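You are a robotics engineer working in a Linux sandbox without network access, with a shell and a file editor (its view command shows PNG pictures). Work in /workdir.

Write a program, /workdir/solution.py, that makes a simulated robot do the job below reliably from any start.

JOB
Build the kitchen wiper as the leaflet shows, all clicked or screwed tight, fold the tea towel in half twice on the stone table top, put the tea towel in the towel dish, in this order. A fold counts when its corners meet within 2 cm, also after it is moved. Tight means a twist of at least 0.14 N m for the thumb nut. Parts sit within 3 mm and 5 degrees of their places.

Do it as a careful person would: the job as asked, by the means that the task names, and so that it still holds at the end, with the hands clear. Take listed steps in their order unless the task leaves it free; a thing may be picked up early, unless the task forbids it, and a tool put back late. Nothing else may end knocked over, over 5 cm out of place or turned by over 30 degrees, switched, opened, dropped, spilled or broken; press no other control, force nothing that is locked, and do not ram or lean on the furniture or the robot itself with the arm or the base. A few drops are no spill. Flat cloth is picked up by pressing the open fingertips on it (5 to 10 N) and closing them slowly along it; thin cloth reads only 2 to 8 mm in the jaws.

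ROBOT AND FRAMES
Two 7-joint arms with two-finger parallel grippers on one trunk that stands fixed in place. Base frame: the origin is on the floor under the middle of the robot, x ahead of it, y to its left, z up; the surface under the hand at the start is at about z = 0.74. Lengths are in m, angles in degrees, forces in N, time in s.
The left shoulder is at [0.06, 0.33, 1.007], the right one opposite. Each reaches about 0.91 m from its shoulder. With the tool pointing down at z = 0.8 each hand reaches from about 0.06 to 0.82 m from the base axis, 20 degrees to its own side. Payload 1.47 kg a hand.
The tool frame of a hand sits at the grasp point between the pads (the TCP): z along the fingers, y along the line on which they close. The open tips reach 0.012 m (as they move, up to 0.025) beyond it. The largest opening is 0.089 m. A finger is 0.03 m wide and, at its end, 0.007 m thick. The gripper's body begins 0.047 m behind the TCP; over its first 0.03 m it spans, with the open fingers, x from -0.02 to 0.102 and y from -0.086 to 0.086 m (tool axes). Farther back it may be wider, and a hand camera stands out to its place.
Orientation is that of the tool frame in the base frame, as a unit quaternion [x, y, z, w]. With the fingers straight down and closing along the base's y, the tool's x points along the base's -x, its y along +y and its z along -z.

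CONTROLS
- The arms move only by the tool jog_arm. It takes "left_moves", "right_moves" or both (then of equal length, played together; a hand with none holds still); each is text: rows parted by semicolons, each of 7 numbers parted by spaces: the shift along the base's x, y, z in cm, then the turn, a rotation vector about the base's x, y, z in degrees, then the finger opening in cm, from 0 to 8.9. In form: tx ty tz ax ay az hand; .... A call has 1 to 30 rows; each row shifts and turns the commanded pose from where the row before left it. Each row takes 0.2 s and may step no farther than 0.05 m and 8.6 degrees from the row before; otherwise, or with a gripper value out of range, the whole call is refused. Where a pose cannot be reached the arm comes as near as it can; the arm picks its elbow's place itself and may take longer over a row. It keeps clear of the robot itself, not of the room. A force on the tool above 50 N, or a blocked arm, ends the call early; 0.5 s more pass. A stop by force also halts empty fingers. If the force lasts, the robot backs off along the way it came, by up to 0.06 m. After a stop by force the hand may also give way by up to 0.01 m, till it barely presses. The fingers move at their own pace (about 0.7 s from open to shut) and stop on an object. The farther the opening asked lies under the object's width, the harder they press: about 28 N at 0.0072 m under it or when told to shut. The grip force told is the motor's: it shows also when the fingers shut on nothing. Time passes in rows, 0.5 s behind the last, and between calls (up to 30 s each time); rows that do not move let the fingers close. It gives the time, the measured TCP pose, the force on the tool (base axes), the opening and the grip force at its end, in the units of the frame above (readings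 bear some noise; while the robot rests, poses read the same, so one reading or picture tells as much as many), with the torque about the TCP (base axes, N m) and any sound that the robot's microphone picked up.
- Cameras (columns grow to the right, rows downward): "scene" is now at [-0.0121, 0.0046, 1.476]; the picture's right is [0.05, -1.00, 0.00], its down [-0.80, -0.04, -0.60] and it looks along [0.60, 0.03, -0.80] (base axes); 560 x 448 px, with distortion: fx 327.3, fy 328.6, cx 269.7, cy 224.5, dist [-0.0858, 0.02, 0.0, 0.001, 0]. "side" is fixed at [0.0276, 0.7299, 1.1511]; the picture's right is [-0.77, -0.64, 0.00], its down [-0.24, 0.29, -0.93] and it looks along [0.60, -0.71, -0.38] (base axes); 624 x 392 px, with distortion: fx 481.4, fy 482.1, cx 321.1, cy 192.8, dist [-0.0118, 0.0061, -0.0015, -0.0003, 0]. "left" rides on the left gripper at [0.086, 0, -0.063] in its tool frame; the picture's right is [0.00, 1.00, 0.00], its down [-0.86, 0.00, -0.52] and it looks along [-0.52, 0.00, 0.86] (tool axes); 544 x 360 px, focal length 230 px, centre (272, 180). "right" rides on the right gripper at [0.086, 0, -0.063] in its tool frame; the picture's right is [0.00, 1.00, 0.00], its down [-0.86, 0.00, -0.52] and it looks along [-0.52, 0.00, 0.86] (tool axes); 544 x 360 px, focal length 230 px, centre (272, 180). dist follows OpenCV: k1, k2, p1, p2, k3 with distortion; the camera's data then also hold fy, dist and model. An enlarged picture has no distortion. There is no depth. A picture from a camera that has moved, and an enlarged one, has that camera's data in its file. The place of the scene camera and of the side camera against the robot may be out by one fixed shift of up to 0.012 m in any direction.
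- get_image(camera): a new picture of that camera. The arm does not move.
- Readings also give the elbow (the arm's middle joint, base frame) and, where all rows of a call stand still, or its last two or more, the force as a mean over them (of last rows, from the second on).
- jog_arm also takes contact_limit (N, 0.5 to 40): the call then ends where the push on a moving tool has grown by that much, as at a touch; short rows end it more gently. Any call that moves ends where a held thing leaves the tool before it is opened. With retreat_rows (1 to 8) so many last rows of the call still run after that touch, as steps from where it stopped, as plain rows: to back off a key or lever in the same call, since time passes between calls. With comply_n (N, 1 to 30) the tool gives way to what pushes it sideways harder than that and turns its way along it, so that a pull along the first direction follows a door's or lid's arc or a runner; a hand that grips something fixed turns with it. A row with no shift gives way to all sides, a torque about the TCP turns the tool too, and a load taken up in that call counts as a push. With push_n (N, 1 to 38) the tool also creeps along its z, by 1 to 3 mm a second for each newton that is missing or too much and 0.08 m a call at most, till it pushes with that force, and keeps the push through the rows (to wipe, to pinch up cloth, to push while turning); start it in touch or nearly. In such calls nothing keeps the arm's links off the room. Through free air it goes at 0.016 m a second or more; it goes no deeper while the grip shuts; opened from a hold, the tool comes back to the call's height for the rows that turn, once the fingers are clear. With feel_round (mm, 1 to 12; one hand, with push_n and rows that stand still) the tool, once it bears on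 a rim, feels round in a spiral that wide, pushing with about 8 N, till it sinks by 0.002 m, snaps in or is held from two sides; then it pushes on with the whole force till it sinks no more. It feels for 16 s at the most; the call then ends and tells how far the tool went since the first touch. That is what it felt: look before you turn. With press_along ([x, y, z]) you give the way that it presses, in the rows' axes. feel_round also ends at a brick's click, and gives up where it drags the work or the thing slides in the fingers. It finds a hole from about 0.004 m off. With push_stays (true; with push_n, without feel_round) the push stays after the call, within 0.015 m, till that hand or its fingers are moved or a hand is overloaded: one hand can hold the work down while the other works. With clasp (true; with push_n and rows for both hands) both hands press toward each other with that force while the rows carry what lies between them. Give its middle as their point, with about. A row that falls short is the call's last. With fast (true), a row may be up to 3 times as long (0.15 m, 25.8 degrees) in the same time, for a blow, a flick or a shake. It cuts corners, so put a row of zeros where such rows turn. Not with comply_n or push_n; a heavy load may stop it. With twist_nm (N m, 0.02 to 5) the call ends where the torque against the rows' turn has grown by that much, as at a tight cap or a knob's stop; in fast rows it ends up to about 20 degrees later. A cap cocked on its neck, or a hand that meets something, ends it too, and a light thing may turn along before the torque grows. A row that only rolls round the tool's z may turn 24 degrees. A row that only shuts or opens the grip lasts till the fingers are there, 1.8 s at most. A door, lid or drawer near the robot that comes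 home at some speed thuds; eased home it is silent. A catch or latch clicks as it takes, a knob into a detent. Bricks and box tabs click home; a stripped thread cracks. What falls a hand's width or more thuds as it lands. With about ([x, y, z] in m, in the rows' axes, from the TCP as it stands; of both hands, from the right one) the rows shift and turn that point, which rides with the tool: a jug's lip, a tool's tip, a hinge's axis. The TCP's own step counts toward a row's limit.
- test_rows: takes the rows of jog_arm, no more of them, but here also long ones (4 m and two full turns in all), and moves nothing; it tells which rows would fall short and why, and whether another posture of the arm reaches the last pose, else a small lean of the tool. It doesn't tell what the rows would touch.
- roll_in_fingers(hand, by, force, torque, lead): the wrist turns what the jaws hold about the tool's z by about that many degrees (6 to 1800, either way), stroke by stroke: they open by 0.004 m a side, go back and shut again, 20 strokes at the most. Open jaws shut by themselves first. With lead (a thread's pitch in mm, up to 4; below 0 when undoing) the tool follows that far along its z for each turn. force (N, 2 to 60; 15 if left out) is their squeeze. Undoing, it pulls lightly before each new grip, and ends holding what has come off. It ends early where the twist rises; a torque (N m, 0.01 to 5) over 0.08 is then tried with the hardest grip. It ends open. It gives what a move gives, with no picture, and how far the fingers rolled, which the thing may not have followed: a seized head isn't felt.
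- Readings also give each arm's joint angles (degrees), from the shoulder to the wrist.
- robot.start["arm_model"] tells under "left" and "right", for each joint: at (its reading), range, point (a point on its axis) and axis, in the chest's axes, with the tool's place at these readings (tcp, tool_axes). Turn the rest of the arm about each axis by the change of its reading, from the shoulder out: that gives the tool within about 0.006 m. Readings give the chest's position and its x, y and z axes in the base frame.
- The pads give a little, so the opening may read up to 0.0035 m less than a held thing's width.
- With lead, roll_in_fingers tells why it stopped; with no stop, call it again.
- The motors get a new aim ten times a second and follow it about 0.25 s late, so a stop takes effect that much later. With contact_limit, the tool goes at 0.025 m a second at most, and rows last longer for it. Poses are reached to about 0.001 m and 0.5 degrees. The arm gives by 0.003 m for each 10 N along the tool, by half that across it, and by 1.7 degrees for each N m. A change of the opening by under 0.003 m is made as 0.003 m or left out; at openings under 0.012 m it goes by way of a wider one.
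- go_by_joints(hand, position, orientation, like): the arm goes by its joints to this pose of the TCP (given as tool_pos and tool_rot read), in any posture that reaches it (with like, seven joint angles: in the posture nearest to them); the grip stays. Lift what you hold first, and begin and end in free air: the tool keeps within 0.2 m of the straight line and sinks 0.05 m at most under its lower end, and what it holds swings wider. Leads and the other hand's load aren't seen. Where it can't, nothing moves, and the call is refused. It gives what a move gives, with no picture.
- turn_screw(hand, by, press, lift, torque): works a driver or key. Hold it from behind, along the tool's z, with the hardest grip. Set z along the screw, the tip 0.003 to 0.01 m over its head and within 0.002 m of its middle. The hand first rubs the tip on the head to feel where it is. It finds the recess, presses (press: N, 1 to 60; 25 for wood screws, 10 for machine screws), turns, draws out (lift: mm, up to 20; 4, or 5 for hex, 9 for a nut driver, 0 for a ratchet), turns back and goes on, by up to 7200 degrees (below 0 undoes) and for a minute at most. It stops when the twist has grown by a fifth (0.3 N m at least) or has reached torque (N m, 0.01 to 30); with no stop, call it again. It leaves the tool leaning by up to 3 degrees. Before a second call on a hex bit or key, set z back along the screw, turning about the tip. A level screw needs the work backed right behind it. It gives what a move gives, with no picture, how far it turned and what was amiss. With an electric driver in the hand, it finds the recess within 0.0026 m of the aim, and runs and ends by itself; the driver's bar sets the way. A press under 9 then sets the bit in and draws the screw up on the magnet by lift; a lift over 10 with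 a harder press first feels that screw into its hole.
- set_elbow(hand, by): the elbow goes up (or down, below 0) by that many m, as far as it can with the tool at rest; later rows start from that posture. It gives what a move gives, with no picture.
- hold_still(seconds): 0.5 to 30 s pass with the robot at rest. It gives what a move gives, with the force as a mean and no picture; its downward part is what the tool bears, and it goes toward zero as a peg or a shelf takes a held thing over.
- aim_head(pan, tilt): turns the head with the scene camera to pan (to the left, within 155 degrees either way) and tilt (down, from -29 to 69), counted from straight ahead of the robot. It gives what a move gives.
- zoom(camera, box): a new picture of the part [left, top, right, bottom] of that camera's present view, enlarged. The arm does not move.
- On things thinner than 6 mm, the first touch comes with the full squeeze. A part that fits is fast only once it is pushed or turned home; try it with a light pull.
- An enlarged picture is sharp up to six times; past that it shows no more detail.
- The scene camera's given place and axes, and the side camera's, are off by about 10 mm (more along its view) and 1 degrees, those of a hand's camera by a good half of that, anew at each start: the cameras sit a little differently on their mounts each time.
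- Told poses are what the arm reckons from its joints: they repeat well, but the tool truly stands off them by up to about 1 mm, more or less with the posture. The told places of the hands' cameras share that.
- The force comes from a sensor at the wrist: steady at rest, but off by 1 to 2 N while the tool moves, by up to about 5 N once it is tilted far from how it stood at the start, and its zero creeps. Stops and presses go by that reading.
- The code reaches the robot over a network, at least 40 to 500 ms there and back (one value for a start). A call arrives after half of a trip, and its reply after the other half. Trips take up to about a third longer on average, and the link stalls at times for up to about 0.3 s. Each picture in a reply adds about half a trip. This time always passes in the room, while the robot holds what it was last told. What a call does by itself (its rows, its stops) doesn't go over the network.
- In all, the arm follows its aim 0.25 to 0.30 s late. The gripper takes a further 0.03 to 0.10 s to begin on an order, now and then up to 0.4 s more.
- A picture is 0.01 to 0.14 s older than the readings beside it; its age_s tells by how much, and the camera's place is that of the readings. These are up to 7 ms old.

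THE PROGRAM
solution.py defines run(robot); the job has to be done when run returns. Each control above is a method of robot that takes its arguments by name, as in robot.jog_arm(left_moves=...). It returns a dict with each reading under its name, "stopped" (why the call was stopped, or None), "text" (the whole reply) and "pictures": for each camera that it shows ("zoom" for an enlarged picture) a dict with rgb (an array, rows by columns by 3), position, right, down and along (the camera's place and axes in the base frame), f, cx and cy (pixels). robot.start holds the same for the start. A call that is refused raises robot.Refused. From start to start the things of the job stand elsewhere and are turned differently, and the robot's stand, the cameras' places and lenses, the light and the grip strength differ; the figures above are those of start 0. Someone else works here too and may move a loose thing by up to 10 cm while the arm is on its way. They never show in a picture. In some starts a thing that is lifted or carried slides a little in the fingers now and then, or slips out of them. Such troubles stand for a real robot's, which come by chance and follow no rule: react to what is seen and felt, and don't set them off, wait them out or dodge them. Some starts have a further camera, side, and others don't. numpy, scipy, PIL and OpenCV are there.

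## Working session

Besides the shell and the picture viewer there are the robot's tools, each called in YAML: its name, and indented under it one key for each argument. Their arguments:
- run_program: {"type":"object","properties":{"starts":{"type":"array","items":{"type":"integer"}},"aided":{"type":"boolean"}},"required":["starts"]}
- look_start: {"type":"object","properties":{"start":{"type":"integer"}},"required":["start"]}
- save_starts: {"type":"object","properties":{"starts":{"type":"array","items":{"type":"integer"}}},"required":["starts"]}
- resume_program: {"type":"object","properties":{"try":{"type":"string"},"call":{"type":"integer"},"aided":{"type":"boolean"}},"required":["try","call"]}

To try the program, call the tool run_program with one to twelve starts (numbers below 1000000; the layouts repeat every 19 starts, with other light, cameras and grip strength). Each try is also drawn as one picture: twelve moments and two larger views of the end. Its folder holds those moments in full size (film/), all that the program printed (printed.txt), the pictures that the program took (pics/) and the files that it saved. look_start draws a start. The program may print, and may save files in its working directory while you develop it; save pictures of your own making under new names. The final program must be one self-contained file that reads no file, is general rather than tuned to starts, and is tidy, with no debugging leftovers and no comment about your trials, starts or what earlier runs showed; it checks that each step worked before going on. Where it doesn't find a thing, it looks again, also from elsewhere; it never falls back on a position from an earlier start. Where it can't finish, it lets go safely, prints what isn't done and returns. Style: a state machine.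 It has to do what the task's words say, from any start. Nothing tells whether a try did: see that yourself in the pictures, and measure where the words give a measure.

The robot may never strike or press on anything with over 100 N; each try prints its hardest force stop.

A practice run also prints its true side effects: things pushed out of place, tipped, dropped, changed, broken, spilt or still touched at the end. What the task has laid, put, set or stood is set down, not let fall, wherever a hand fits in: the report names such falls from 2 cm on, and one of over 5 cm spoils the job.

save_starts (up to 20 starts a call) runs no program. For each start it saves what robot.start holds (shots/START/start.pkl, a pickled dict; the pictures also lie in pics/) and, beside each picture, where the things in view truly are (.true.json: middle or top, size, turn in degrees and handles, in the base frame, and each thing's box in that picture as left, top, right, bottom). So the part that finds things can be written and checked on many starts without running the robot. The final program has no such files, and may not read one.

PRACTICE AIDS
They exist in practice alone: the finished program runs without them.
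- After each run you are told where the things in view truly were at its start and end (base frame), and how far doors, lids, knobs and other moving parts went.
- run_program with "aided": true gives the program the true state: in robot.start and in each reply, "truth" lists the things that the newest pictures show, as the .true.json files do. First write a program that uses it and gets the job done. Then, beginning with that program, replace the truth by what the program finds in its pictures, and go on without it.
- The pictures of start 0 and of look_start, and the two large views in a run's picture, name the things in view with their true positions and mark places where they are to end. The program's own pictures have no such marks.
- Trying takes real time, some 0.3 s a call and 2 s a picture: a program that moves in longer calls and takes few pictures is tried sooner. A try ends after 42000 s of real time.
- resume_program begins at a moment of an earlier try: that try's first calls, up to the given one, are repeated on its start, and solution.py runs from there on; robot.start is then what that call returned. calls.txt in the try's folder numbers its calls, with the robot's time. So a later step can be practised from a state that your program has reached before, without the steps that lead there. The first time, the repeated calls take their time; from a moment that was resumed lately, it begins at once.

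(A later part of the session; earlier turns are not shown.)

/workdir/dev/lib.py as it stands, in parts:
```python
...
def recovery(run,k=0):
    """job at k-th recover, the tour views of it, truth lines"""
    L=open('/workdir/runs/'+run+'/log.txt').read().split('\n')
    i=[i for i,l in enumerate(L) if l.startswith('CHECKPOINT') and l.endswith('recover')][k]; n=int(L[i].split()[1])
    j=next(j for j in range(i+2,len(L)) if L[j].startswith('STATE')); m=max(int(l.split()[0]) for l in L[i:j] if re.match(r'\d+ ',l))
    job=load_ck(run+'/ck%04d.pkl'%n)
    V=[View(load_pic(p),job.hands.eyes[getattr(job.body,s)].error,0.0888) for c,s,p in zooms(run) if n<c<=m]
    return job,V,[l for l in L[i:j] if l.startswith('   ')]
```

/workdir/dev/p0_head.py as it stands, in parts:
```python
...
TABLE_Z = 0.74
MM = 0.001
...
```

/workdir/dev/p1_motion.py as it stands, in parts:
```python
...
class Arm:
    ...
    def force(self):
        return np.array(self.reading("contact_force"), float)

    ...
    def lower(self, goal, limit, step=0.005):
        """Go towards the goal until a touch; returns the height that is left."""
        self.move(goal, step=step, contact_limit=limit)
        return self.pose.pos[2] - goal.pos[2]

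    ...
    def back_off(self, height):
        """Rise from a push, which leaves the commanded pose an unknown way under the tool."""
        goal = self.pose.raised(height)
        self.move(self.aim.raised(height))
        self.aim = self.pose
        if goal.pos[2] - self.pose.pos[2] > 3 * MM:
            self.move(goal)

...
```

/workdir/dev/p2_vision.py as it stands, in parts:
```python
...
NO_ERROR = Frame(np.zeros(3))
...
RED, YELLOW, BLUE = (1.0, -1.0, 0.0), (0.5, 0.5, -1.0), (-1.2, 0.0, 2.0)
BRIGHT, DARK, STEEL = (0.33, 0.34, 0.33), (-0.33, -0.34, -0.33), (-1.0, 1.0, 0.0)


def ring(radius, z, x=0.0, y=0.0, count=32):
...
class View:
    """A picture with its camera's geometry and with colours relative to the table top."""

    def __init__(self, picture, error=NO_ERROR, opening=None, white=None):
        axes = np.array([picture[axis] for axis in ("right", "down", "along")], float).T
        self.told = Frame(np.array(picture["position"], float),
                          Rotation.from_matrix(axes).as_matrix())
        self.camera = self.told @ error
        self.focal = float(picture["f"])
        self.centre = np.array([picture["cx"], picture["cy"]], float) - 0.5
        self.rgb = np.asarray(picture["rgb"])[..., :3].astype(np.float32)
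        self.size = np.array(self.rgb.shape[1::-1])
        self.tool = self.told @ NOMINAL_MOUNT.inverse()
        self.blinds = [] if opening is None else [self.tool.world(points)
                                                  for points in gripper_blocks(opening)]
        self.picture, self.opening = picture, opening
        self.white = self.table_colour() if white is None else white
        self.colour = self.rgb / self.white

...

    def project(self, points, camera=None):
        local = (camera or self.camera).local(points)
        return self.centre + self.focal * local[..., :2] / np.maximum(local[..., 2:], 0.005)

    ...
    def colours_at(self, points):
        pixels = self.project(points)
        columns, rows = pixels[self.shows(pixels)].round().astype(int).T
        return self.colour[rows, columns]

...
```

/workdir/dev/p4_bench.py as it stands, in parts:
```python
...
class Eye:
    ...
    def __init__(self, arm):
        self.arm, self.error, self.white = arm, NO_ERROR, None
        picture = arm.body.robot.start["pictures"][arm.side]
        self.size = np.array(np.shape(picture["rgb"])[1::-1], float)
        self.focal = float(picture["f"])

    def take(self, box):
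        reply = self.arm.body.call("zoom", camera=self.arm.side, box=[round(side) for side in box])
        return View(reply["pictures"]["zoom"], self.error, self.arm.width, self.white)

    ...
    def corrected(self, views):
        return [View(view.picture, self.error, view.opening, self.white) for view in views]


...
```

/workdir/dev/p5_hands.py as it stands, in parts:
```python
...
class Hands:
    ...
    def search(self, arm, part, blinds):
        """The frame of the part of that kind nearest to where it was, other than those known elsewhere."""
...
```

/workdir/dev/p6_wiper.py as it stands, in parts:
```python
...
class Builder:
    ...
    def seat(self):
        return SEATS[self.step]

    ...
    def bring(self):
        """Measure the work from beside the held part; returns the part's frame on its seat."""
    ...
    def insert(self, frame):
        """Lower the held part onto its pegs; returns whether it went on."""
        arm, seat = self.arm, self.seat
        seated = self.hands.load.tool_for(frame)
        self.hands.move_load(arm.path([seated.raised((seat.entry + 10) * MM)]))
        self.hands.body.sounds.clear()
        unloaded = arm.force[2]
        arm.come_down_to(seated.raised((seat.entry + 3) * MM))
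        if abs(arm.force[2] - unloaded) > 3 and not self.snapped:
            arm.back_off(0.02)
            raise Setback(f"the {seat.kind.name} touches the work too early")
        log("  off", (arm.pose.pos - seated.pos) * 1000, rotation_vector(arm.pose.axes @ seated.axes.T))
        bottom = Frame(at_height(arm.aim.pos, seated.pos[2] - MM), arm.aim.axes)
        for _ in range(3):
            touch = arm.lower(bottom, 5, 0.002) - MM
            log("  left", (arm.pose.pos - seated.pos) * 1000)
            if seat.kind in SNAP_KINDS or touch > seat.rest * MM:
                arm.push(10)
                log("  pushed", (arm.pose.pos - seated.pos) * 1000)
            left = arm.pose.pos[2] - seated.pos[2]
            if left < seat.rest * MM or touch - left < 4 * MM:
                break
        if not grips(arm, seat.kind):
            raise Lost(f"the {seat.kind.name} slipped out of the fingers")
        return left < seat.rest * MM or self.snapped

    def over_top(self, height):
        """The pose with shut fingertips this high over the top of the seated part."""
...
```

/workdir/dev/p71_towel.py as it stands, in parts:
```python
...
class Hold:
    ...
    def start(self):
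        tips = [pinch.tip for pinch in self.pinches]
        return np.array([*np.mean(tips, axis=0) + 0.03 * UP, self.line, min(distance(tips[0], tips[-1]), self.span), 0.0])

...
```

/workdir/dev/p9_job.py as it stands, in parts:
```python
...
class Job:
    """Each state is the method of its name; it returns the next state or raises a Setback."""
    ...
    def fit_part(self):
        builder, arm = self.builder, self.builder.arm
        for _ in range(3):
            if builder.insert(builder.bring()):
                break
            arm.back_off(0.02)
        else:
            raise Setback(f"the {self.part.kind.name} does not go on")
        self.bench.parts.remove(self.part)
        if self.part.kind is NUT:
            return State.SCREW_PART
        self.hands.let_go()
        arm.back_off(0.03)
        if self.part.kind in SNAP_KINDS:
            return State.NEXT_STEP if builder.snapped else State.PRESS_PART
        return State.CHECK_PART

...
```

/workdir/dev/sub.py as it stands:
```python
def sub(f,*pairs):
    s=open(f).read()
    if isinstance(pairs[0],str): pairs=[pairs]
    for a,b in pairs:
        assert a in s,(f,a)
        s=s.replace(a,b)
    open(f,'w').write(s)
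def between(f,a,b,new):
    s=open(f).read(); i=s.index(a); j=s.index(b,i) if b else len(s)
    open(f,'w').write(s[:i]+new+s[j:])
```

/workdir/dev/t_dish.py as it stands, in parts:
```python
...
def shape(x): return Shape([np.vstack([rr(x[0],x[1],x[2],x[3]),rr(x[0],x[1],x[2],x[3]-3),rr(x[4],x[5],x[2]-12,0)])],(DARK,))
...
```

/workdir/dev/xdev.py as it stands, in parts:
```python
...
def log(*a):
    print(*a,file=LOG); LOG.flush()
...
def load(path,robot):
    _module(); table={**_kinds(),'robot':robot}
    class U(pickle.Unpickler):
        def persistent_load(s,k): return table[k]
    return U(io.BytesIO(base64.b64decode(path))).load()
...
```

```bash
cd /workdir/runs; for d in 068_start47 072_start108 068_start40 070_start85 068_start55 068_start56 069_start71 069_start68 070_start80; do echo == $d; n=$(grep -n "SETBACK the fingers missed" $d/log.txt | head -1 | cut -d: -f1); sed -n $((n-4)),$((n))p $d/log.txt | cut -c1-150; tail -n +$n $d/log.txt | grep -m3 "refit" | cut -c1-120; done; echo; python3 - <<'E'
import glob,re
for f in sorted(glob.glob('/workdir/runs/0[67]*/log.txt')):
    L=open(f).read().split('\n'); st=''
    for i,l in enumerate(L):
        if l.startswith('STATE'): st=l
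        if ('take_part' in st or 'shift_part' in st) and "'contact_limit': 5" in l:
            lean=float(re.search(r' l(\d+\.\d) ',l).group(1))
            if lean>3: print(f.split('/')[3],st[6:],lean,re.search(r'F \[.*',L[i+1]).group(0)[:60])
E
```

```text
== 068_start47
  follow 1.0 1 1.0 [-0.0883  0.9809  0.    ] [ 0.   0.  -0.6]
179 t283.9 jog_ l 1  [ 0.6012 -0.056   0.8044] y-180.0 l0.4 F [-0.2  0.   0.2] Tz 0.01 g 0.0289 0.1 J23/19 
180 t286.2 jog_ l 8 {'contact_limit': 5} [ 0.6008 -0.0558  0.7673] y-180.0 l0.4 F [-0.3  0.1  0.4] Tz 0.0 g 0.0289 0.0 J24/18 
181 t287.3 jog_ l 1  [ 0.6009 -0.0558  0.7675] y-180.0 l0.4 F [-0.5  0.   0.4] Tz 0.0 g 0.0081 0.0 J24/18 
SETBACK the fingers missed the black button
== 072_start108
  follow 1.0 1 1.0 [-1.6763 -0.6673  0.    ] [ 0.   0.  -0.2]
129 t212.2 jog_ l 1  [0.7307 0.3719 0.8043] y-169.9 l0.1 F [-0.1  0.2  0.8] Tz 0.0 g 0.0287 0.0 J-14/16 
130 t214.4 jog_ l 8 {'contact_limit': 5} [0.7307 0.3718 0.7672] y-169.9 l0.1 F [-0.1  0.   0.7] Tz 0.0 g 0.0287 0.1 J-14/16 
131 t215.5 jog_ l 1  [0.7306 0.3718 0.7672] y-169.9 l0.1 F [-0.1  0.   0.5] Tz 0.01 g 0.0079 0.0 J-14/16 
SETBACK the fingers missed the black button
  refit black button 1.0 [0.6713 0.3834 0.7454] [0. 0. 1.]
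== 068_start40
  follow 1.0 1 1.0 [0.2107 1.7038 0.    ] [ 0.   0.  -5.8]
403 t587.5 jog_ l 1  [0.5773 0.0093 0.8023] y-179.8 l0.4 F [-0.3 -1.  -0.5] Tz 0.0 g 0.038 0.0 J7/32 
404 t589.8 jog_ l 8 {'contact_limit': 5} [0.5776 0.0101 0.7659] y179.7 l0.2 F [-0.1 -0.3 -0.2] Tz 0.0 g 0.038 0.0 J8/30 
405 t591.0 jog_ l 1  [0.5771 0.0092 0.766 ] y179.7 l0.3 F [-0.2 -0.5 -0.3] Tz -0.01 g 0.0168 0.1 J8/30 
SETBACK the fingers missed the grip pad
== 070_start85
  follow 1.0 1 1.0 [0.9861 0.427  0.    ] [0.  0.  3.1]
403 t716.6 jog_ l 1  [0.7017 0.2489 0.803 ] y179.9 l0.4 F [ 0.2 -1.4 -0.4] Tz -0.03 g 0.0382 0.0 J-2/13 
404 t719.0 jog_ l 8 {'contact_limit': 5} [0.7014 0.2483 0.7655] y179.9 l0.3 F [ 0.3 -1.2 -0.3] Tz -0.02 g 0.0382 0.0 J-2/12 
405 t720.2 jog_ l 1  [0.7014 0.2483 0.7658] y179.9 l0.3 F [ 0.3 -1.2 -0.2] Tz -0.02 g 0.0169 0.0 J-2/12 
SETBACK the fingers missed the grip pad
== 068_start55
  follow 1.0 1 1.0 [-0.2358 -0.6804  0.    ] [ 0.   0.  -5.4]
456 t726.6 jog_ l 1  [0.7175 0.2075 0.8138] y-170.1 l0.1 F [ 0.3 -0.4  0.5] Tz 0.01 g 0.0349 0.0 J-11/36 
457 t728.9 jog_ l 8 {'contact_limit': 5} [0.717  0.2078 0.776 ] y-170.1 l0.0 F [ 0.1 -0.7  0.5] Tz 0.01 g 0.0349 0.0 J-10/34 
458 t730.0 jog_ l 1  [0.7171 0.208  0.7762] y-170.1 l0.0 F [ 0.2 -0.6  0.5] Tz 0.01 g 0.0141 0.1 J-11/34 
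SETBACK the fingers missed the hanging eyelet
== 068_start56
  follow 1.0 1 1.0 [-1.2428 -0.2827  0.    ] [ 0.   0.  -3.4]
429 t675.6 jog_ l 1  [0.7003 0.306  0.8132] y-120.1 l0.1 F [ 0.1 -1.   0.8] Tz 0.0 g 0.035 0.0 J-19/30 
430 t677.9 jog_ l 8 {'contact_limit': 5} [0.6997 0.3061 0.7762] y-120.1 l0.1 F [-0.1 -1.   0.7] Tz -0.01 g 0.035 0.1 J-18/28 
431 t678.9 jog_ l 1  [0.6997 0.3062 0.7762] y-120.0 l0.1 F [ 0.  -1.1  0.6] Tz -0.01 g 0.0141 0.1 J-18/28 
SETBACK the fingers missed the hanging eyelet
== 069_start71
  follow 0.65 6 0.63 [-0.6358 -1.0253  0.    ] [ 0.   0.  30.9]
414 t704.8 jog_ l 1  [0.4698 0.2943 0.8023] y160.0 l0.3 F [-0.2 -0.1 -0.5] Tz 0.02 g 0.0344 0.0 J114/-110 
415 t707.2 jog_ l 8 {'contact_limit': 5} [0.47   0.2946 0.7656] y160.0 l0.2 F [ 0.3 -0.6 -0.7] Tz 0.02 g 0.0344 0.0 J124/-122 
416 t708.3 jog_ l 1  [0.4699 0.295  0.7659] y160.0 l0.3 F [-0.5  0.1  0.8] Tz 0.02 g 0.0132 0.2 J124/-122 
SETBACK the fingers missed the thumb nut
== 069_start68
  follow 0.93 1 0.93 [ 1.3654 -0.107   0.    ] [0.  0.  0.1]
43 t90.6 jog_ l 1  [0.3191 0.1585 0.8065] y-100.6 l0.2 F [-0.2 -0.2  0.4] Tz 0.01 g 0.0167 0.0 J-28/68 
44 t92.9 jog_ l 8 {'contact_limit': 5} [0.3196 0.1588 0.7693] y-100.6 l0.2 F [ 0.2 -0.4 -0.3] Tz 0.0 g 0.0167 0.1 J-41/82 
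45 t93.9 jog_ l 1  [0.3196 0.159  0.7692] y-100.6 l0.2 F [ 0.2 -0.4  0. ] Tz 0.01 g 0.0 23.0 J-41/82 
SETBACK the fingers missed the rubber strip
== 070_start80
  follow 0.74 6 0.72 [-0.8374 -4.7289  0.    ] [0. 0. 0.]
45 t99.1 jog_ l 1  [0.4277 0.1172 0.8069] y90.2 l0.3 F [ 0.6 -0.2  0.4] Tz 0.01 g 0.0164 0.0 J-12/41 
46 t101.4 jog_ l 8 {'contact_limit': 5} [0.428  0.1175 0.7699] y89.8 l0.3 F [ 0.8 -0.2  0.8] Tz 0.01 g 0.0164 0.0 J-8/37 
47 t102.6 jog_ l 1  [0.4281 0.1174 0.77  ] y89.8 l0.3 F [ 0.8 -0.1  0.7] Tz 0.01 g 0.0 23.2 J-9/37 
SETBACK the fingers missed the rubber strip

063_start0 take_part 8 thumb nut 10.0 F [-0.1 -0.8  0.2] Tz 0.03 g 0.0215 27.6 
063_start1 take_part 1 clamp bar 25.1 F [-1.2  1.   0.3] Tz 0.06 g 0.0288 26.9 
063_start13 take_part 10 grip pad 15.0 F [ 0.  -0.2  0.1] Tz 0.0 g 0.0232 16.2 
063_start17 take_part 4 black button 20.1 F [-0.2 -0.2 -0.2] Tz 0.01 g 0.016 20.1 
063_start17 take_part 5 black button 15.0 F [-0.1  0.  -0.1] Tz 0.0 g 0.016 19.5 
063_start17 take_part 8 thumb nut 14.9 F [-0.4  0.4  0. ] Tz -0.01 g 0.022 23.0 
063_start17 take_part 10 grip pad 50.0 F [-0.3  0.5 -0.3] Tz -0.05 g 0.0236 15.3 
063_start4 take_part 5 black button 20.0 F [-0.4  0.2 -0.6] Tz 0.01 g 0.0156 19.2 
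063_start4 take_part 8 thumb nut 5.1 F [ 0.1 -0.3  0.1] Tz 0.02 g 0.0215 27.5 
063_start7 take_part 11 hanging eyelet 5.0 F [-1.2 -0.1  0. ] Tz 0.0 g 0.0213 22.0 
063_start8 take_part 8 thumb nut 10.0 F [0.2 0.  0.4] Tz 0.01 g 0.0221 22.3 
067_start20 take_part 1 clamp bar 24.8 F [ 0.2 -0.4 -0.1] Tz -0.02 g 0.0288 27.3 J-4/44 
067_start23 take_part 5 black button 19.9 F [0.1 0.  0.3] Tz 0.0 g 0.0156 20.2 J-7/22 
067_start23 take_part 8 thumb nut 5.2 F [-0.3  0.5  2.3] Tz 0.01 g 0.0216 27.7 J-148/119 
067_start32 take_part 10 grip pad 15.1 F [-0.8  1.  -0.2] Tz 0.0 g 0.0226 20.9 J-9/27 
067_start9 take_part 1 clamp bar 5.1 F [0.4 0.  0. ] Tz 0.0 g 0.0288 24.3 J12/11 
067_start9 take_part 8 thumb nut 10.0 F [ 0.8 -0.2 -0.1] Tz 0.02 g 0.0204 22.2 J16/17 
068_start39 take_part 1 clamp bar 25.1 F [ 0.   1.1 -3. ] Tz 0.0 g 0.0289 20.0 J-3/42 
068_start42 take_part 5 black button 20.1 F [0.4 0.5 1. ] Tz -0.01 g 0.0156 20.2 J-6/21 
068_start42 take_part 8 thumb nut 5.0 F [ 0.5 -0.1  0.1] Tz 0.01 g 0.0216 27.2 J5/21 
068_start45 take_part 11 hanging eyelet 5.2 F [ 0.  -0.5  0.3] Tz 0.0 g 0.0213 26.9 J16/14 
068_start46 take_part 8 thumb nut 10.2 F [0.5 0.7 0.5] Tz -0.01 g 0.0221 22.6 J10/12 
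068_start47 take_part 1 clamp bar 4.8 F [-0.4 -0.5  0.9] Tz 0.0 g 0.0289 27.4 J13/10 
068_start47 take_part 8 thumb nut 9.8 F [-0.3  0.5  0.7] Tz -0.01 g 0.0205 27.3 J4/47 
068_start51 take_part 10 grip pad 15.1 F [-0.1  0.8 -0.4] Tz -0.05 g 0.0231 15.0 J-7/25 
068_start55 take_part 4 black button 20.1 F [0.4 0.1 0.9] Tz -0.01 g 0.016 20.1 J8/10 
068_start55 take_part 5 black button 15.0 F [-0.1 -0.5  0.6] Tz 0.02 g 0.016 19.8 J5/8 
068_start55 take_part 8 thumb nut 14.9 F [-0.5  0.1  2.1] Tz 0.0 g 0.0221 22.8 J-0/9 
068_start55 take_part 10 grip pad 50.0 F [ 0.  -0.5  0.4] Tz 0.06 g 0.023 16.2 J13/25 
069_start57 take_part 8 thumb nut 10.1 F [ 0.3 -0.1  0.4] Tz 0.0 g 0.0221 22.5 J10/22 
069_start64 take_part 11 hanging eyelet 5.0 F [ 0.1 -0.1  0. ] Tz 0.02 g 0.0212 27.3 J17/14 
069_start65 take_part 8 thumb nut 10.1 F [0.3 0.5 0.4] Tz -0.03 g 0.0219 22.6 J10/14 
069_start66 take_part 1 clamp bar 5.0 F [ 0.  -0.1  0.2] Tz 0.01 g 0.0288 25.2 J13/10 
069_start66 take_part 8 thumb nut 9.8 F [0.1 0.4 0.5] Tz -0.02 g 0.0204 22.0 J13/22 
070_start76 take_part 8 thumb nut 9.9 F [ 0.4 -0.2 -0.1] Tz 0.0 g 0.022 22.9 J11/21 
070_start77 take_part 1 clamp bar 24.9 F [0.1 0.  0.1] Tz 0.01 g 0.0288 27.7 J-4/43 
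070_start79 take_part 0 rubber strip 9.9 F [ 0.  -0.2  0.3] Tz -0.01 g 0.004 26.1 J69/-57 
070_start80 take_part 5 black button 20.2 F [-0.6 -0.3 -0.6] Tz 0.02 g 0.0155 19.1 J-12/30 
070_start80 take_part 8 thumb nut 5.0 F [ 0.5 -0.8  0.1] Tz 0.02 g 0.0216 22.1 J2/30 
070_start85 take_part 1 clamp bar 4.9 F [-0.5  0.3  1.6] Tz 0.08 g 0.0288 22.1 J12/10 
070_start85 take_part 8 thumb nut 10.0 F [ 0.  -1.3  0. ] Tz 0.02 g 0.0205 22.2 J16/16 
070_start93 take_part 4 black button 19.9 F [ 0.3 -0.1  0.9] Tz 0.0 g 0.016 19.3 J8/11 
070_start93 take_part 5 black button 15.1 F [0.3 0.1 1.2] Tz 0.01 g 0.016 20.5 J4/11 
070_start93 take_part 8 thumb nut 14.9 F [0.7 0.4 1.6] Tz 0.0 g 0.0221 23.4 J2/6 
070_start93 take_part 10 grip pad 50.3 F [ 0.7 -0.4  1.4] Tz 0.02 g 0.0228 25.5 J18/9 
071_start100 shift_part 0 rubber strip 38.5 F [0.6 1.2 0.3] Tz 0.1 g 0.0 22.6 J1/26 
071_start100 shift_part 0 rubber strip 40.1 F [ 0.1  0.9 -0.1] Tz 0.07 g 0.0 22.5 J-20/56 
071_start100 shift_part 0 rubber strip 39.5 F [0.9 0.7 0.1] Tz 0.07 g 0.0 23.0 J9/15 
071_start100 shift_part 0 rubber strip 39.8 F [0.8 0.3 0.3] Tz 0.03 g 0.0 23.1 J-0/27 
071_start100 shift_part 0 rubber strip 40.2 F [ 0.6  0.5 -0.1] Tz 0.04 g 0.0 22.9 J-22/59 
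071_start100 shift_part 0 rubber strip 39.4 F [ 0.4  0.5 -0.6] Tz 0.05 g 0.0 20.6 J9/15 
071_start100 shift_part 0 rubber strip 39.9 F [0.7 0.6 0. ] Tz 0.06 g 0.0 23.3 J0/26 
071_start100 shift_part 0 rubber strip 40.7 F [ 0.9  1.1 -0.6] Tz 0.11 g 0.0 22.5 J-22/60 
071_start101 shift_part 1 wiper 26.2 F [0.2 0.3 0.3] Tz 0.03 g 0.0456 0.2 J-11/34 
071_start101 shift_part 1 wiper 25.7 F [0.4 0.3 0.2] Tz 0.02 g 0.0456 0.0 J-12/36 
071_start101 shift_part 1 wiper 26.6 F [ 0.2 -0.1  0.3] Tz 0.0 g 0.046 0.0 J-14/37 
071_start101 shift_part 1 wiper 22.3 F [0. 0. 0.] Tz 0.01 g 0.046 0.0 J-16/42 
071_start101 shift_part 1 wiper 26.7 F [ 0.1 -0.1  0.1] Tz 0.01 g 0.0456 0.0 J-14/37 
071_start101 shift_part 1 wiper 26.0 F [ 0.2 -0.1  0.2] Tz 0.0 g 0.0456 0.1 J-15/38 
071_start101 shift_part 1 wiper 26.4 F [0.1 0.5 0.3] Tz 0.04 g 0.046 0.0 J-15/38 
071_start101 shift_part 1 wiper 26.3 F [ 0.4 -0.2  0.1] Tz -0.01 g 0.046 0.1 J-15/38 
071_start104 take_part 1 clamp bar 5.0 F [ 0.2 -0.2  0.9] Tz -0.01 g 0.0287 27.4 J17/0 
071_start105 shift_part 0 rubber strip 27.8 F [-0.3 -0.5  0.1] Tz 0.01 g 0.0044 26.2 J31/2 
071_start105 shift_part 3 black button 4.1 F [-0.8 -0.7  2.9] Tz 0.01 g 0.0152 20.0 J-30/20 
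071_start106 shift_part 0 wiper head 3.4 F [-0.1  0.2 -0.5] Tz 0.0 g 0.0456 0.1 J20/1 Traceback (most recent call last):
  File "<stdin>", line 8, in <module>
AttributeError: 'NoneType' object has no attribute 'group'
```

```bash
cd /workdir/dev; cat > e.py <<'E'
from sub import *
sub('p2_vision.py','''BRIGHT, DARK, STEEL = (0.33, 0.34, 0.33), (-0.33, -0.34, -0.33), (-1.0, 1.0, 0.0)
''','''BRIGHT, DARK, STEEL = (0.33, 0.34, 0.33), (-0.33, -0.34, -0.33), (-1.0, 1.0, 0.0)
STONE = np.array([128, 121, 107], np.float32)  # the table top, to a camera with no colour cast
''')
sub('p2_vision.py','opening=None, white=None):','opening=None, stone=STONE):')
between('p2_vision.py','        self.white = self.table_colour() if','    def project(','''        self.white = self.table_colour(stone)
        self.colour = self.rgb / self.white

    def table_colour(self, stone):
        """The median of the pixels that have about the tint of the stone."""
        pixels = cv2.blur(self.rgb, (5, 5))[::4, ::4].reshape(-1, 3) + 1.0
        red, green, blue = (pixels / stone).T
        alike = (abs(red / green - 1) < 0.13) & (abs(blue / green - 1) < 0.145) & (green > 0.5)
        return np.median(pixels[alike], axis=0) if alike.mean() > 0.02 else stone

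''')
sub('p4_bench.py','''        self.arm, self.error, self.white = arm, NO_ERROR, None
        picture = arm.body.robot.start["pictures"][arm.side]
        self.size = np.array(np.shape(picture["rgb"])[1::-1], float)
        self.focal = float(picture["f"])
''','''        self.arm, self.error = arm, NO_ERROR
        view = View(arm.body.robot.start["pictures"][arm.side], opening=arm.width)
        self.size, self.focal = view.size.astype(float), view.focal
        top = list(itertools.product(np.arange(0.46, 0.8, 0.01), np.arange(-0.5, 0.5, 0.01), [TABLE_Z]))
        self.stone = np.median([STONE, *view.colours_at(top) * view.white], axis=0)
''')
sub('p4_bench.py','self.arm.width, self.white)','self.arm.width, self.stone)')
sub('p4_bench.py','view.opening, self.white)','view.opening, self.stone)')
sub('p6_wiper.py','''        return left < seat.rest * MM or self.snapped

''','''        return left < seat.rest * MM or self.snapped or not self.comes_off(unloaded)

    def comes_off(self, unloaded):
        """Draw the held part back. If the work comes along, the part has caught hold, and is set down again."""
        arm, pressed = self.arm, self.arm.pose
        arm.back_off(0.02)
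        is_free = unloaded - arm.force[2] < 1.3
        if not is_free:
            arm.lower(pressed, 5)
        return is_free

''')
sub('p9_job.py','''        for _ in range(3):
            if builder.insert(builder.bring()):
                break
            arm.back_off(0.02)
        else:
''','''        if not any(builder.insert(builder.bring()) for _ in range(3)):
''')
E
cat sub.py; python3 e.py; sed -n 70,105p p2_vision.py; cd ../runs; python3 - <<'E'
import glob,re
# force before insert vs after failed back off
for f in sorted(glob.glob('/workdir/runs/0[67]*/log.txt')):
    L=open(f).read().split('\n'); st=''
    F=lambda l: float(re.search(r'F \[(.*?)\]',l).group(1).split()[2])
    for i,l in enumerate(L):
        if l.startswith('STATE'): st=l
        if 'fit_part' in st and l.startswith('  off'):
            try: u=F(L[i-3])
            except: continue
            j=i+1
            while 'contact_limit' in L[j] or 'push_n' in L[j] or L[j].startswith('  '): j+=1
            k=j
            while re.match(r'\d+ t',L[k]) and ' l 1 ' in L[k]: k+=1
            if re.match(r'\d+ ',L[k]) and k>j: print(f.split('/')[3],st[6:],L[j-1].strip(),u,[F(x) for x in L[j:k]])
E
```

```text
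def sub(f,*pairs):
    s=open(f).read()
    if isinstance(pairs[0],str): pairs=[pairs]
    for a,b in pairs:
        assert a in s,(f,a)
        s=s.replace(a,b)
    open(f,'w').write(s)
def between(f,a,b,new):
    s=open(f).read(); i=s.index(a); j=s.index(b,i) if b else len(s)
    open(f,'w').write(s[:i]+new+s[j:])


class View:
    """A picture with its camera's geometry and with colours relative to the table top."""

    def __init__(self, picture, error=NO_ERROR, opening=None, stone=STONE):
        axes = np.array([picture[axis] for axis in ("right", "down", "along")], float).T
        self.told = Frame(np.array(picture["position"], float),
                          Rotation.from_matrix(axes).as_matrix())
        self.camera = self.told @ error
        self.focal = float(picture["f"])
        self.centre = np.array([picture["cx"], picture["cy"]], float) - 0.5
        self.rgb = np.asarray(picture["rgb"])[..., :3].astype(np.float32)
        self.size = np.array(self.rgb.shape[1::-1])
        self.tool = self.told @ NOMINAL_MOUNT.inverse()
        self.blinds = [] if opening is None else [self.tool.world(points)
                                                  for points in gripper_blocks(opening)]
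        self.picture, self.opening = picture, opening
        self.white = self.table_colour(stone)
        self.colour = self.rgb / self.white

    def table_colour(self, stone):
        """The median of the pixels that have about the tint of the stone."""
        pixels = cv2.blur(self.rgb, (5, 5))[::4, ::4].reshape(-1, 3) + 1.0
        red, green, blue = (pixels / stone).T
        alike = (abs(red / green - 1) < 0.13) & (abs(blue / green - 1) < 0.145) & (green > 0.5)
        return np.median(pixels[alike], axis=0) if alike.mean() > 0.02 else stone

    def project(self, points, camera=None):
        local = (camera or self.camera).local(points)
        return self.centre + self.focal * local[..., :2] / np.maximum(local[..., 2:], 0.005)

    def rays(self, pixels):
        flat = (np.asarray(pixels, float) - self.centre) / self.focal
        return np.concatenate([flat, np.ones_like(flat[..., :1])], axis=-1) @ self.camera.axes.T

063_start0 fit_part 9  pushed [ 0.1656 -0.0678  3.3982] 0.0 [0.0, 0.0]
063_start0 fit_part 9  pushed [0.3549 0.1983 3.495 ] 0.2 [-0.1, 0.1]
063_start17 fit_part 3  pushed [ 0.594  -0.0349  4.6999] -0.4 [-0.5, -0.4]
063_start7 fit_part 9  pushed [ 0.4665 -0.4472  3.0006] -0.2 [-0.3, -0.1]
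063_start8 fit_part 9  pushed [ 0.7055 -0.4486  3.3023] 0.3 [0.2, 0.1]
067_start12 fit_part 10  pushed [ 1.1236 -0.8671  3.5976] 0.0 [-0.5, -0.3]
067_start12 fit_part 10  pushed [ 0.3197 -0.1783  3.2972] -0.3 [-0.2, -0.6]
067_start21 fit_part 10  pushed [ 0.5295 -0.832   3.3005] 0.8 [-2.0, -2.2]
067_start23 fit_part 5  pushed [0.0539 0.0776 4.7   ] 0.4 [0.0, -0.2]
067_start23 fit_part 5  pushed [ 1.2975 -0.8054  6.1001] -0.1 [0.0, -0.2]
067_start6 fit_part 9  pushed [ 0.424  -0.871   3.5011] 0.1 [-0.2, 0.0]
067_start6 fit_part 9  pushed [-0.7653 -0.611   3.1011] -0.3 [0.2, -0.1]
068_start39 fit_part 6  pushed [ 1.3757 -0.5644  5.6994] -0.7 [-1.0, -1.2]
068_start40 fit_part 4  pushed [ 2.335  -0.0775  4.9005] 0.2 [0.2, 0.1]
068_start40 fit_part 5  pushed [ 0.8242 -1.0475  4.4994] -0.1 [-1.8, -1.6]
068_start40 fit_part 10  pushed [ 0.4202 -0.4872  3.1983] -1.3 [-1.0, -0.7]
068_start43 fit_part 9  pushed [-0.1665  0.2362  3.3989] 0.1 [0.4, 0.2]
068_start52 fit_part 0  pushed [ 1.6052  0.2704 24.1187] -0.8 [-0.4, -0.7]
068_start52 fit_part 9  pushed [0.6331 0.089  3.9002] 0.0 [0.5, 0.2]
068_start52 fit_part 9  pushed [ 0.4562 -0.0899  4.0002] 0.4 [0.3, 0.3]
068_start52 fit_part 10  pushed [0.5206 0.2519 3.3979] 0.4 [0.2, 0.3]
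069_start57 fit_part 3  pushed [-0.2601 -0.1465  4.9945] 0.3 [0.2, 0.2]
069_start57 fit_part 9  pushed [1.0533 0.0205 3.193 ] 0.1 [-0.1, 0.1]
069_start57 fit_part 10  pushed [0.6507 0.4588 3.3975] -0.1 [-0.1, -0.2]
069_start64 fit_part 9  pushed [-0.0088  0.2736  3.3022] 0.0 [0.2, -0.1]
069_start69 fit_part 9  pushed [1.3229 0.5183 4.7973] 1.2 [0.9, 0.8]
069_start69 fit_part 10  pushed [ 0.2165 -1.016   3.1976] 1.1 [0.9, 1.0]
069_start72 fit_part 9  pushed [-0.1487 -0.1628  3.599 ] -0.2 [-0.5, -0.4]
069_start72 fit_part 9  pushed [ 0.3075 -0.2669  3.5006] -0.2 [-0.6, -0.3]
069_start73 fit_part 9  pushed [ 0.633 -0.502  3.505] -0.2 [-0.4, -0.6]
069_start75 fit_part 3  pushed [ 0.0126 -0.6628  3.9994] 0.2 [0.7, 0.4]
070_start76 fit_part 9  pushed [1.1106 0.6078 3.6968] -0.4 [0.1, -0.4]
070_start77 fit_part 3  pushed [ 0.9747 -0.817   4.2031] 0.0 [-0.2, -0.1]
070_start79 fit_part 9  pushed [ 0.8155 -0.82    3.3006] -0.2 [-0.1, -0.1]
070_start79 fit_part 9  pushed [ 0.6795 -0.1664  3.8087] -0.4 [0.0, -0.4]
070_start79 fit_part 10  pushed [ 0.1124 -0.2613  3.1981] -0.2 [-0.8, -0.5]
070_start82 fit_part 7  pushed [ 0.5584 -0.6193  8.7   ] -0.9 [-0.4, -0.5]
070_start87 fit_part 8  pushed [ 4.7656 -2.0798  8.6003] 0.0 [0.2, -0.2]
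070_start87 fit_part 8  pushed [-1.442   1.0854  9.2033] 0.0 [-0.3, -0.2]
070_start93 fit_part 5  pushed [ 0.0604 -0.9048  4.8995] 0.7 [-0.7, -0.8]
070_start93 fit_part 8  pushed [ 0.5339 -0.5264  8.7993] 0.6 [0.2, 0.8]
071_start105 fit_part 3  pushed [0.8043 0.4297 6.501 ] 0.2 [0.0, 0.1]
071_start105 fit_part 3  pushed [0.84   0.2432 6.5031] 0.2 [0.2, 0.2]
071_start105 fit_part 3  pushed [ 0.7818 -0.2347  6.6986] 0.4 [0.4, 0.4]
071_start105 fit_part 3  pushed [0.8982 0.0134 6.798 ] 0.3 [0.2, 0.3]
071_start105 fit_part 3  pushed [ 0.7559 -0.5301  6.3993] 0.4 [0.2, 0.4]
071_start105 fit_part 3  pushed [0.3811 0.2751 6.6987] 0.3 [0.5, 0.4]
071_start105 fit_part 3  pushed [ 0.9874 -0.0505  6.5991] 0.5 [0.2, 0.5]
071_start105 fit_part 3  pushed [ 1.3529 -0.1662  6.7982] 0.6 [0.3, 0.4]
071_start105 fit_part 3  pushed [1.1763 0.6244 6.4014] 0.2 [0.5, 0.5]
071_start105 fit_part 3  pushed [1.1235 0.4524 6.5024] 0.4 [0.5, 0.2]
071_start105 fit_part 3  pushed [ 1.0734 -0.0201  6.5   ] 0.3 [0.4, 0.3]
071_start105 fit_part 3  pushed [0.8669 0.3693 6.7964] 0.5 [0.4, 0.3]
071_start105 fit_part 3  pushed [2.4535 0.2406 5.4006] 0.1 [0.2, 0.1]
071_start105 fit_part 3  pushed [ 0.5038 -0.5676  5.3024] 0.1 [0.2, 0.1]
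072_start109 fit_part 11  pushed [0.2346 0.2117 8.5006] -0.4 [-0.4, -0.9]
072_start111 fit_part 4  pushed [ 2.7034 -0.3634  6.2   ] 0.2 [0.4, -0.1]
072_start116 fit_part 9  pushed [ 0.2623 -0.492   3.294 ] 0.2 [0.0, 0.4]
072_start118 fit_part 7  pushed [-0.4325 -0.1489  8.2112] -0.8 [-2.1, -3.1]
072_start118 fit_part 7  pushed [ 1.9258 -0.3396  8.2117] -2.9 [-3.3, -2.9]
```

```bash
cd /workdir/dev; sed -i 's/is_free = unloaded - arm.force\[2\] < 1.3/is_free = unloaded - arm.force[2] < 1.0/' p6_wiper.py; cat xo.py; cat xj.py; cat mk.sh
```

```text
SHOTS=False; DRAW=False; STOP=[None,0,False]; FIRST=None; TMAX=1200
CYC=[0]
def variant(robot): pass
_lat=Job.look_at_towel
def _look(self):
    r=_lat(self)
    if r is State.STOW_TOWEL: log('VARIANT',SCOOP_BITE,4)
    if r is State.DONE and CYC[0]<1 and self.body.readings['time_s']<T0[0]+650:
        CYC[0]+=1; log('FIRSTDONE'); return State.LIFT_TOWEL_OUT
    return r
Job.look_at_towel=_look
import traceback
SHOT=[0]; T0=[]
def corners(b):
    t=truth(b,'tea towel')
    return (np.array(t[0]['own_corners']),t[0]) if t else (None,None)
def shot(b,tag):
    if not SHOTS: return
    SHOT[0]+=1; cam='side' if 'side' in b.robot.start['pictures'] and SHOTS=='side' else 'scene'
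    v=View(b.call('get_image',camera=cam)['pictures'][cam]); c,t=corners(b)
    if c is not None: log('CORNERS',tag,((c-[0,0,0.74])*1000).round().astype(int).tolist(),'tip',(tip_of(b.right.pose)*1000-[0,0,740]).round(),b.right.width)
    p=np.mean([a.pose.pos for a in b.arms if a.holds_something] or [b.right.pose.pos],axis=0)
    if c is not None: p=(p+c.mean(axis=0))/2
    u=v.project(p); w=min(0.25*v.focal/v.camera.local(p)[2],v.size[1]/1.6-1); h=w*.8
    u=np.clip(u,[w,h],v.size-[w,h]); pic=b.call('zoom',camera=cam,box=[round(u[0]-w),round(u[1]-h),round(u[0]+w),round(u[1]+h)])['pictures']['zoom']
    cv2.imwrite('s%02d_%s.png'%(SHOT[0],tag),cv2.resize(np.asarray(pic['rgb'])[...,2::-1],(480,384),interpolation=cv2.INTER_AREA))
def gaps(b,tag,haul):
    if 'truth' not in b.robot.start: return
    b.call('get_image',camera='scene'); c,t=corners(b); tip=tip_of(b.right.pose); d=truth(b,'towel dish')
    if c is None: return
    D=max(np.linalg.norm(p-q) for p in c for q in c)
    log('LAY',tag,'max %.0f'%(D*1000),'ahead',((c-tip)@heading(haul.course)*1000).round(),'side',((c-tip)@heading(haul.course+90)*1000).round(),'z',((c[:,2]-0.74)*1000).round(),b.right.width,d and d[0].get('top',d[0].get('centre'))[:2])
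def seen(b,cl):
    try: _seen(b,cl)
    except Exception: log(traceback.format_exc())
def _seen(b,cl):
    SHOT[0]+=1; pl=cl.plan; im=np.clip(pl.raw*200,0,255).astype(np.uint8); im[~pl.seen]=0
    for q in pl.pixels(cl.outline[::2]).round().astype(int): im[q[1],q[0]]=(255,255,0)
    P=lambda p:tuple(pl.pixels(p).round().astype(int).tolist())
    for k in cl.corners:
        cv2.line(im,P(k.pos),P(k.pos+0.02*k.onward),(255,0,0),1); cv2.line(im,P(k.pos),P(k.pos+0.02*k.backward),(0,0,255),1)
    c,t=corners(b); txt='%.2f '%cl.lies_open
    if t:
        for i,q in enumerate(c): cv2.circle(im,P(q),2,[(255,0,0),(0,255,255),(0,0,255),(255,0,255)][i],-1)
        D=lambda i,j:round(1000*np.linalg.norm(c[i]-c[j])); d=[D(0,1),D(2,3),D(1,2),D(0,3),D(0,2),D(1,3)]
        log('RESULT seen',cl.middle[:2].round(3),'open %.2f/%.2f'%(cl.lies_open,t['lies_open']),'merits',[(round(float(k.merit),2),round(1000*distance(k.pos,cl.outline[cl.nearest(k.pos)]),1)) for k in cl.corners],'edges',len(cl.edges),'true',d,'top',round(t['top_z']*1000-740)); txt+=str(d)
    else: log('RESULT seen',cl.middle[:2].round(3),'open %.2f/0'%cl.lies_open,'merits',[round(float(k.merit),2) for k in cl.corners])
    np.savez_compressed('s%02d_plan.npz'%SHOT[0],raw=np.clip(pl.raw*160,0,255).astype(np.uint8),colour=np.clip(pl.colour*160,0,255).astype(np.uint8),seen=pl.seen,mask=cl.mask,low=pl.low,z=pl.z,true=c if t else 0)
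    for k in cl.bends: cv2.circle(im,P(k.pos),4,(255,128,0),1)
    m=np.array(P(cl.middle)); h=240; im=np.pad(im,((h,h),(h,h),(0,0)))[m[1]+20:m[1]+2*h-20,m[0]:m[0]+2*h]
    im=np.ascontiguousarray(im[::-1,::-1]); cv2.putText(im,txt,(4,434),0,0.5,(255,0,0),1); cv2.imwrite('s%02d_seen.png'%SHOT[0],im[...,::-1])
def _wrap(name):
    f=getattr(Job,name)
    def g(self):
        if name in CKS and hasattr(self.body,'count'):
            keep=self.folder.fingers.cloth; self.folder.fingers.cloth=None; save(self,self.body,name); self.folder.fingers.cloth=keep
        if name=='find_dish': T0.append(self.body.readings['time_s'])
        log('STATE',name,self.builder.step,self.part.kind.name if self.part and name in('shift_part','take_part') else '')
        if name in('spread_towel','smooth_towel') and self.body.readings['time_s']>T0[0]+TMAX: print('TMAX'); return State.GIVE_UP
        if name==STOP[0]:
            STOP[1]-=1
            if STOP[1]<0: return State.DONE
        try: r=f(self)
        except Setback as e:
            log('SETBACK',e)
            if STOP[2]: shot(self.body,'setback'); print(e); return State.DONE
            raise
        if name in('survey','recover'): report(self.body,self.bench)
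        return r
    setattr(Job,name,g)
CKS=('plan','recover','look_at_towel','set_wiper_aside','find_dish')
for _s in State:
    if hasattr(Job,_s.name.lower()) and _s.name!='GIVE_UP': _wrap(_s.name.lower())
def run(robot):
    job=load(CK,robot) if CK else Job(robot)
    if CK:
        job.state=State[job.state.name]
        if not hasattr(job.bench,'left_end') or job.bench.left_end is None: job.bench.left_end=0.62
        if not isinstance(job.bench.dish,Part): job.bench.dish=Part(DISH,Frame.level(at_height(job.bench.dish.mean(axis=0),TABLE_Z)))
        if not hasattr(job,'folder'): job.folder=Folder(job.hands)
        for a,b in ((job,Job.__new__(Job)),(job.folder,Folder(job.hands))):
            for k,v in b.__dict__.items(): a.__dict__.setdefault(k,v)
        job.__dict__.setdefault('towel_looks',0); job.__dict__.setdefault('wiper_is_aside',(FIRST or job.state.name) in ('FIND_DISH','LOOK_AT_TOWEL'))
        if FIRST: job.state=State[FIRST]
    variant(robot); job.run()
def views(b,tag):
    """pictures of the held towel from the other hand"""
    L=b.left; tip=tip_of(b.right.pose); y=yaw_and_lean(b.right.pose)[0]
    SHOT[0]+=1; pic=b.call('get_image',camera='right')['pictures']['right']
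    cv2.imwrite('s%02d_%s.png'%(SHOT[0],tag),cv2.resize(np.asarray(pic['rgb'])[...,2::-1],(544,360),interpolation=cv2.INTER_AREA))
#!/bin/bash
# mk.sh files... ; CK=path embeds a checkpoint
cd /workdir/dev; cat p[0-9]*.py "$@" > ../solution.py
if [ $# -gt 0 ]; then if [ -n "$CK" ]; then echo "CK='$(base64 -w0 /workdir/runs/$CK)'" >> ../solution.py; else echo "CK=None" >> ../solution.py; fi; fi
python3 -m py_compile ../solution.py
```

```bash
cd /workdir/dev; cat > xo.py <<'E'
SHOTS=False; DRAW=False; STOP=[None,0,False]; FIRST=None; TMAX=1100
def variant(robot): pass
E
sed -i "s/V=\[View(load_pic(p),job.hands.eyes\[getattr(job.body,s)\].error,0.0888)/V=[View(load_pic(p),job.hands.eyes[getattr(job.body,s)].error,0.0888,getattr(job.hands.eyes[getattr(job.body,s)],'stone',STONE))/" lib.py; echo "Eye.stone=STONE" >> lib.py; timeout 500 python3 t_fake.py 2>&1 | tail -8; cat > t_eye.py <<'E'
from lib import *
class R:
    start=pickle.load(open('/workdir/shots/3/start.pkl','rb'))
j=Job(R)
for e in j.hands.eyes.values(): print(e.stone,e.stone.dtype,e.size,e.focal)
v=View(R.start['pictures']['left'],NO_ERROR,0.08,e.stone); print(v.colour.dtype,v.white)
E
python3 t_eye.py
```

```text
  brushed [0.4339 0.1431 0.741 ]
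  slack [2.6, 9.5, 6.0, -0.5, 8.4, 3.9] [0.89, 0.1, 0.0, 0.9]
070_start80/s23 [(array([0.4339, 0.1431, 0.741 ]), array([ 0.8486, -0.529 ,  0.    ]))] State.LOOK_AT_TOWEL False
  edges [(2.16, True, 0.254), (1.33, True, 0.225), (1.09, True, 0.185), (1.14, True, 0.192), (0.9, False, 0.366), (0.93, False, 0.291), (0.93, False, 0.251), (0.92, False, 0.341), (0.76, False, 0.355), (0.79, False, 0.297), (0.78, False, 0.212), (0.69, False, 0.258), (0.36, True, 0.228), (0.34, True, 0.254), (0.64, False, 0.173), (0.31, True, 0.201), (0.58, False, 0.219), (0.28, True, 0.175), (0.26, True, 0.177), (0.47, False, 0.18), (0.19, True, 0.244), (0.13, True, 0.205), (0.23, True, 0.239), (0.2, True, 0.266), (0.2, True, 0.24), (0.1, True, 0.244), (0.19, True, 0.226), (0.2, True, 0.239), (0.09, True, 0.243), (0.16, True, 0.201), (0.16, True, 0.201), (0.15, True, 0.187), (0.15, True, 0.244), (0.15, True, 0.24), (0.14, True, 0.27), (0.13, True, 0.231), (0.12, True, 0.205), (0.13, True, 0.241), (0.12, True, 0.201), (0.12, True, 0.201), (0.13, True, 0.239), (0.11, True, 0.191), (0.1, True, 0.165), (0.1, True, 0.243)]
  tow [0.6689 0.0762 0.741 ] [0.5227 0.2269 0.741 ] 46.18196039650222 0.052 0.017
58.80880704228868
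  edges [(2.16, True, 0.254), (1.33, True, 0.225), (1.09, True, 0.185), (1.14, True, 0.192), (0.93, False, 0.251), (0.93, False, 0.291), (0.92, False, 0.341), (0.9, False, 0.366), (0.78, False, 0.212), (0.76, False, 0.355), (0.79, False, 0.297), (0.69, False, 0.258), (0.64, False, 0.173), (0.58, False, 0.219), (0.47, False, 0.18), (0.36, True, 0.228), (0.34, True, 0.254), (0.31, True, 0.201), (0.28, True, 0.175), (0.26, True, 0.177), (0.23, True, 0.239), (0.2, True, 0.239), (0.2, True, 0.24), (0.2, True, 0.266), (0.19, True, 0.226), (0.19, True, 0.244), (0.16, True, 0.201), (0.15, True, 0.187), (0.16, True, 0.201), (0.15, True, 0.244), (0.15, True, 0.24), (0.14, True, 0.27), (0.13, True, 0.239), (0.13, True, 0.231), (0.12, True, 0.205), (0.12, True, 0.201), (0.13, True, 0.241), (0.13, True, 0.205), (0.12, True, 0.201), (0.11, True, 0.191), (0.1, True, 0.243), (0.1, True, 0.165), (0.1, True, 0.244), (0.09, True, 0.243)]
  tow [0.6689 0.0762 0.741 ] [0.5227 0.2269 0.741 ] 46.18196039650222 0.052 0.017
[167. 156. 136.] float32 [544. 360.] 230.0
[121. 120. 107.] float32 [544. 360.] 230.0
float32 [164.88 155.76 139.56]
```

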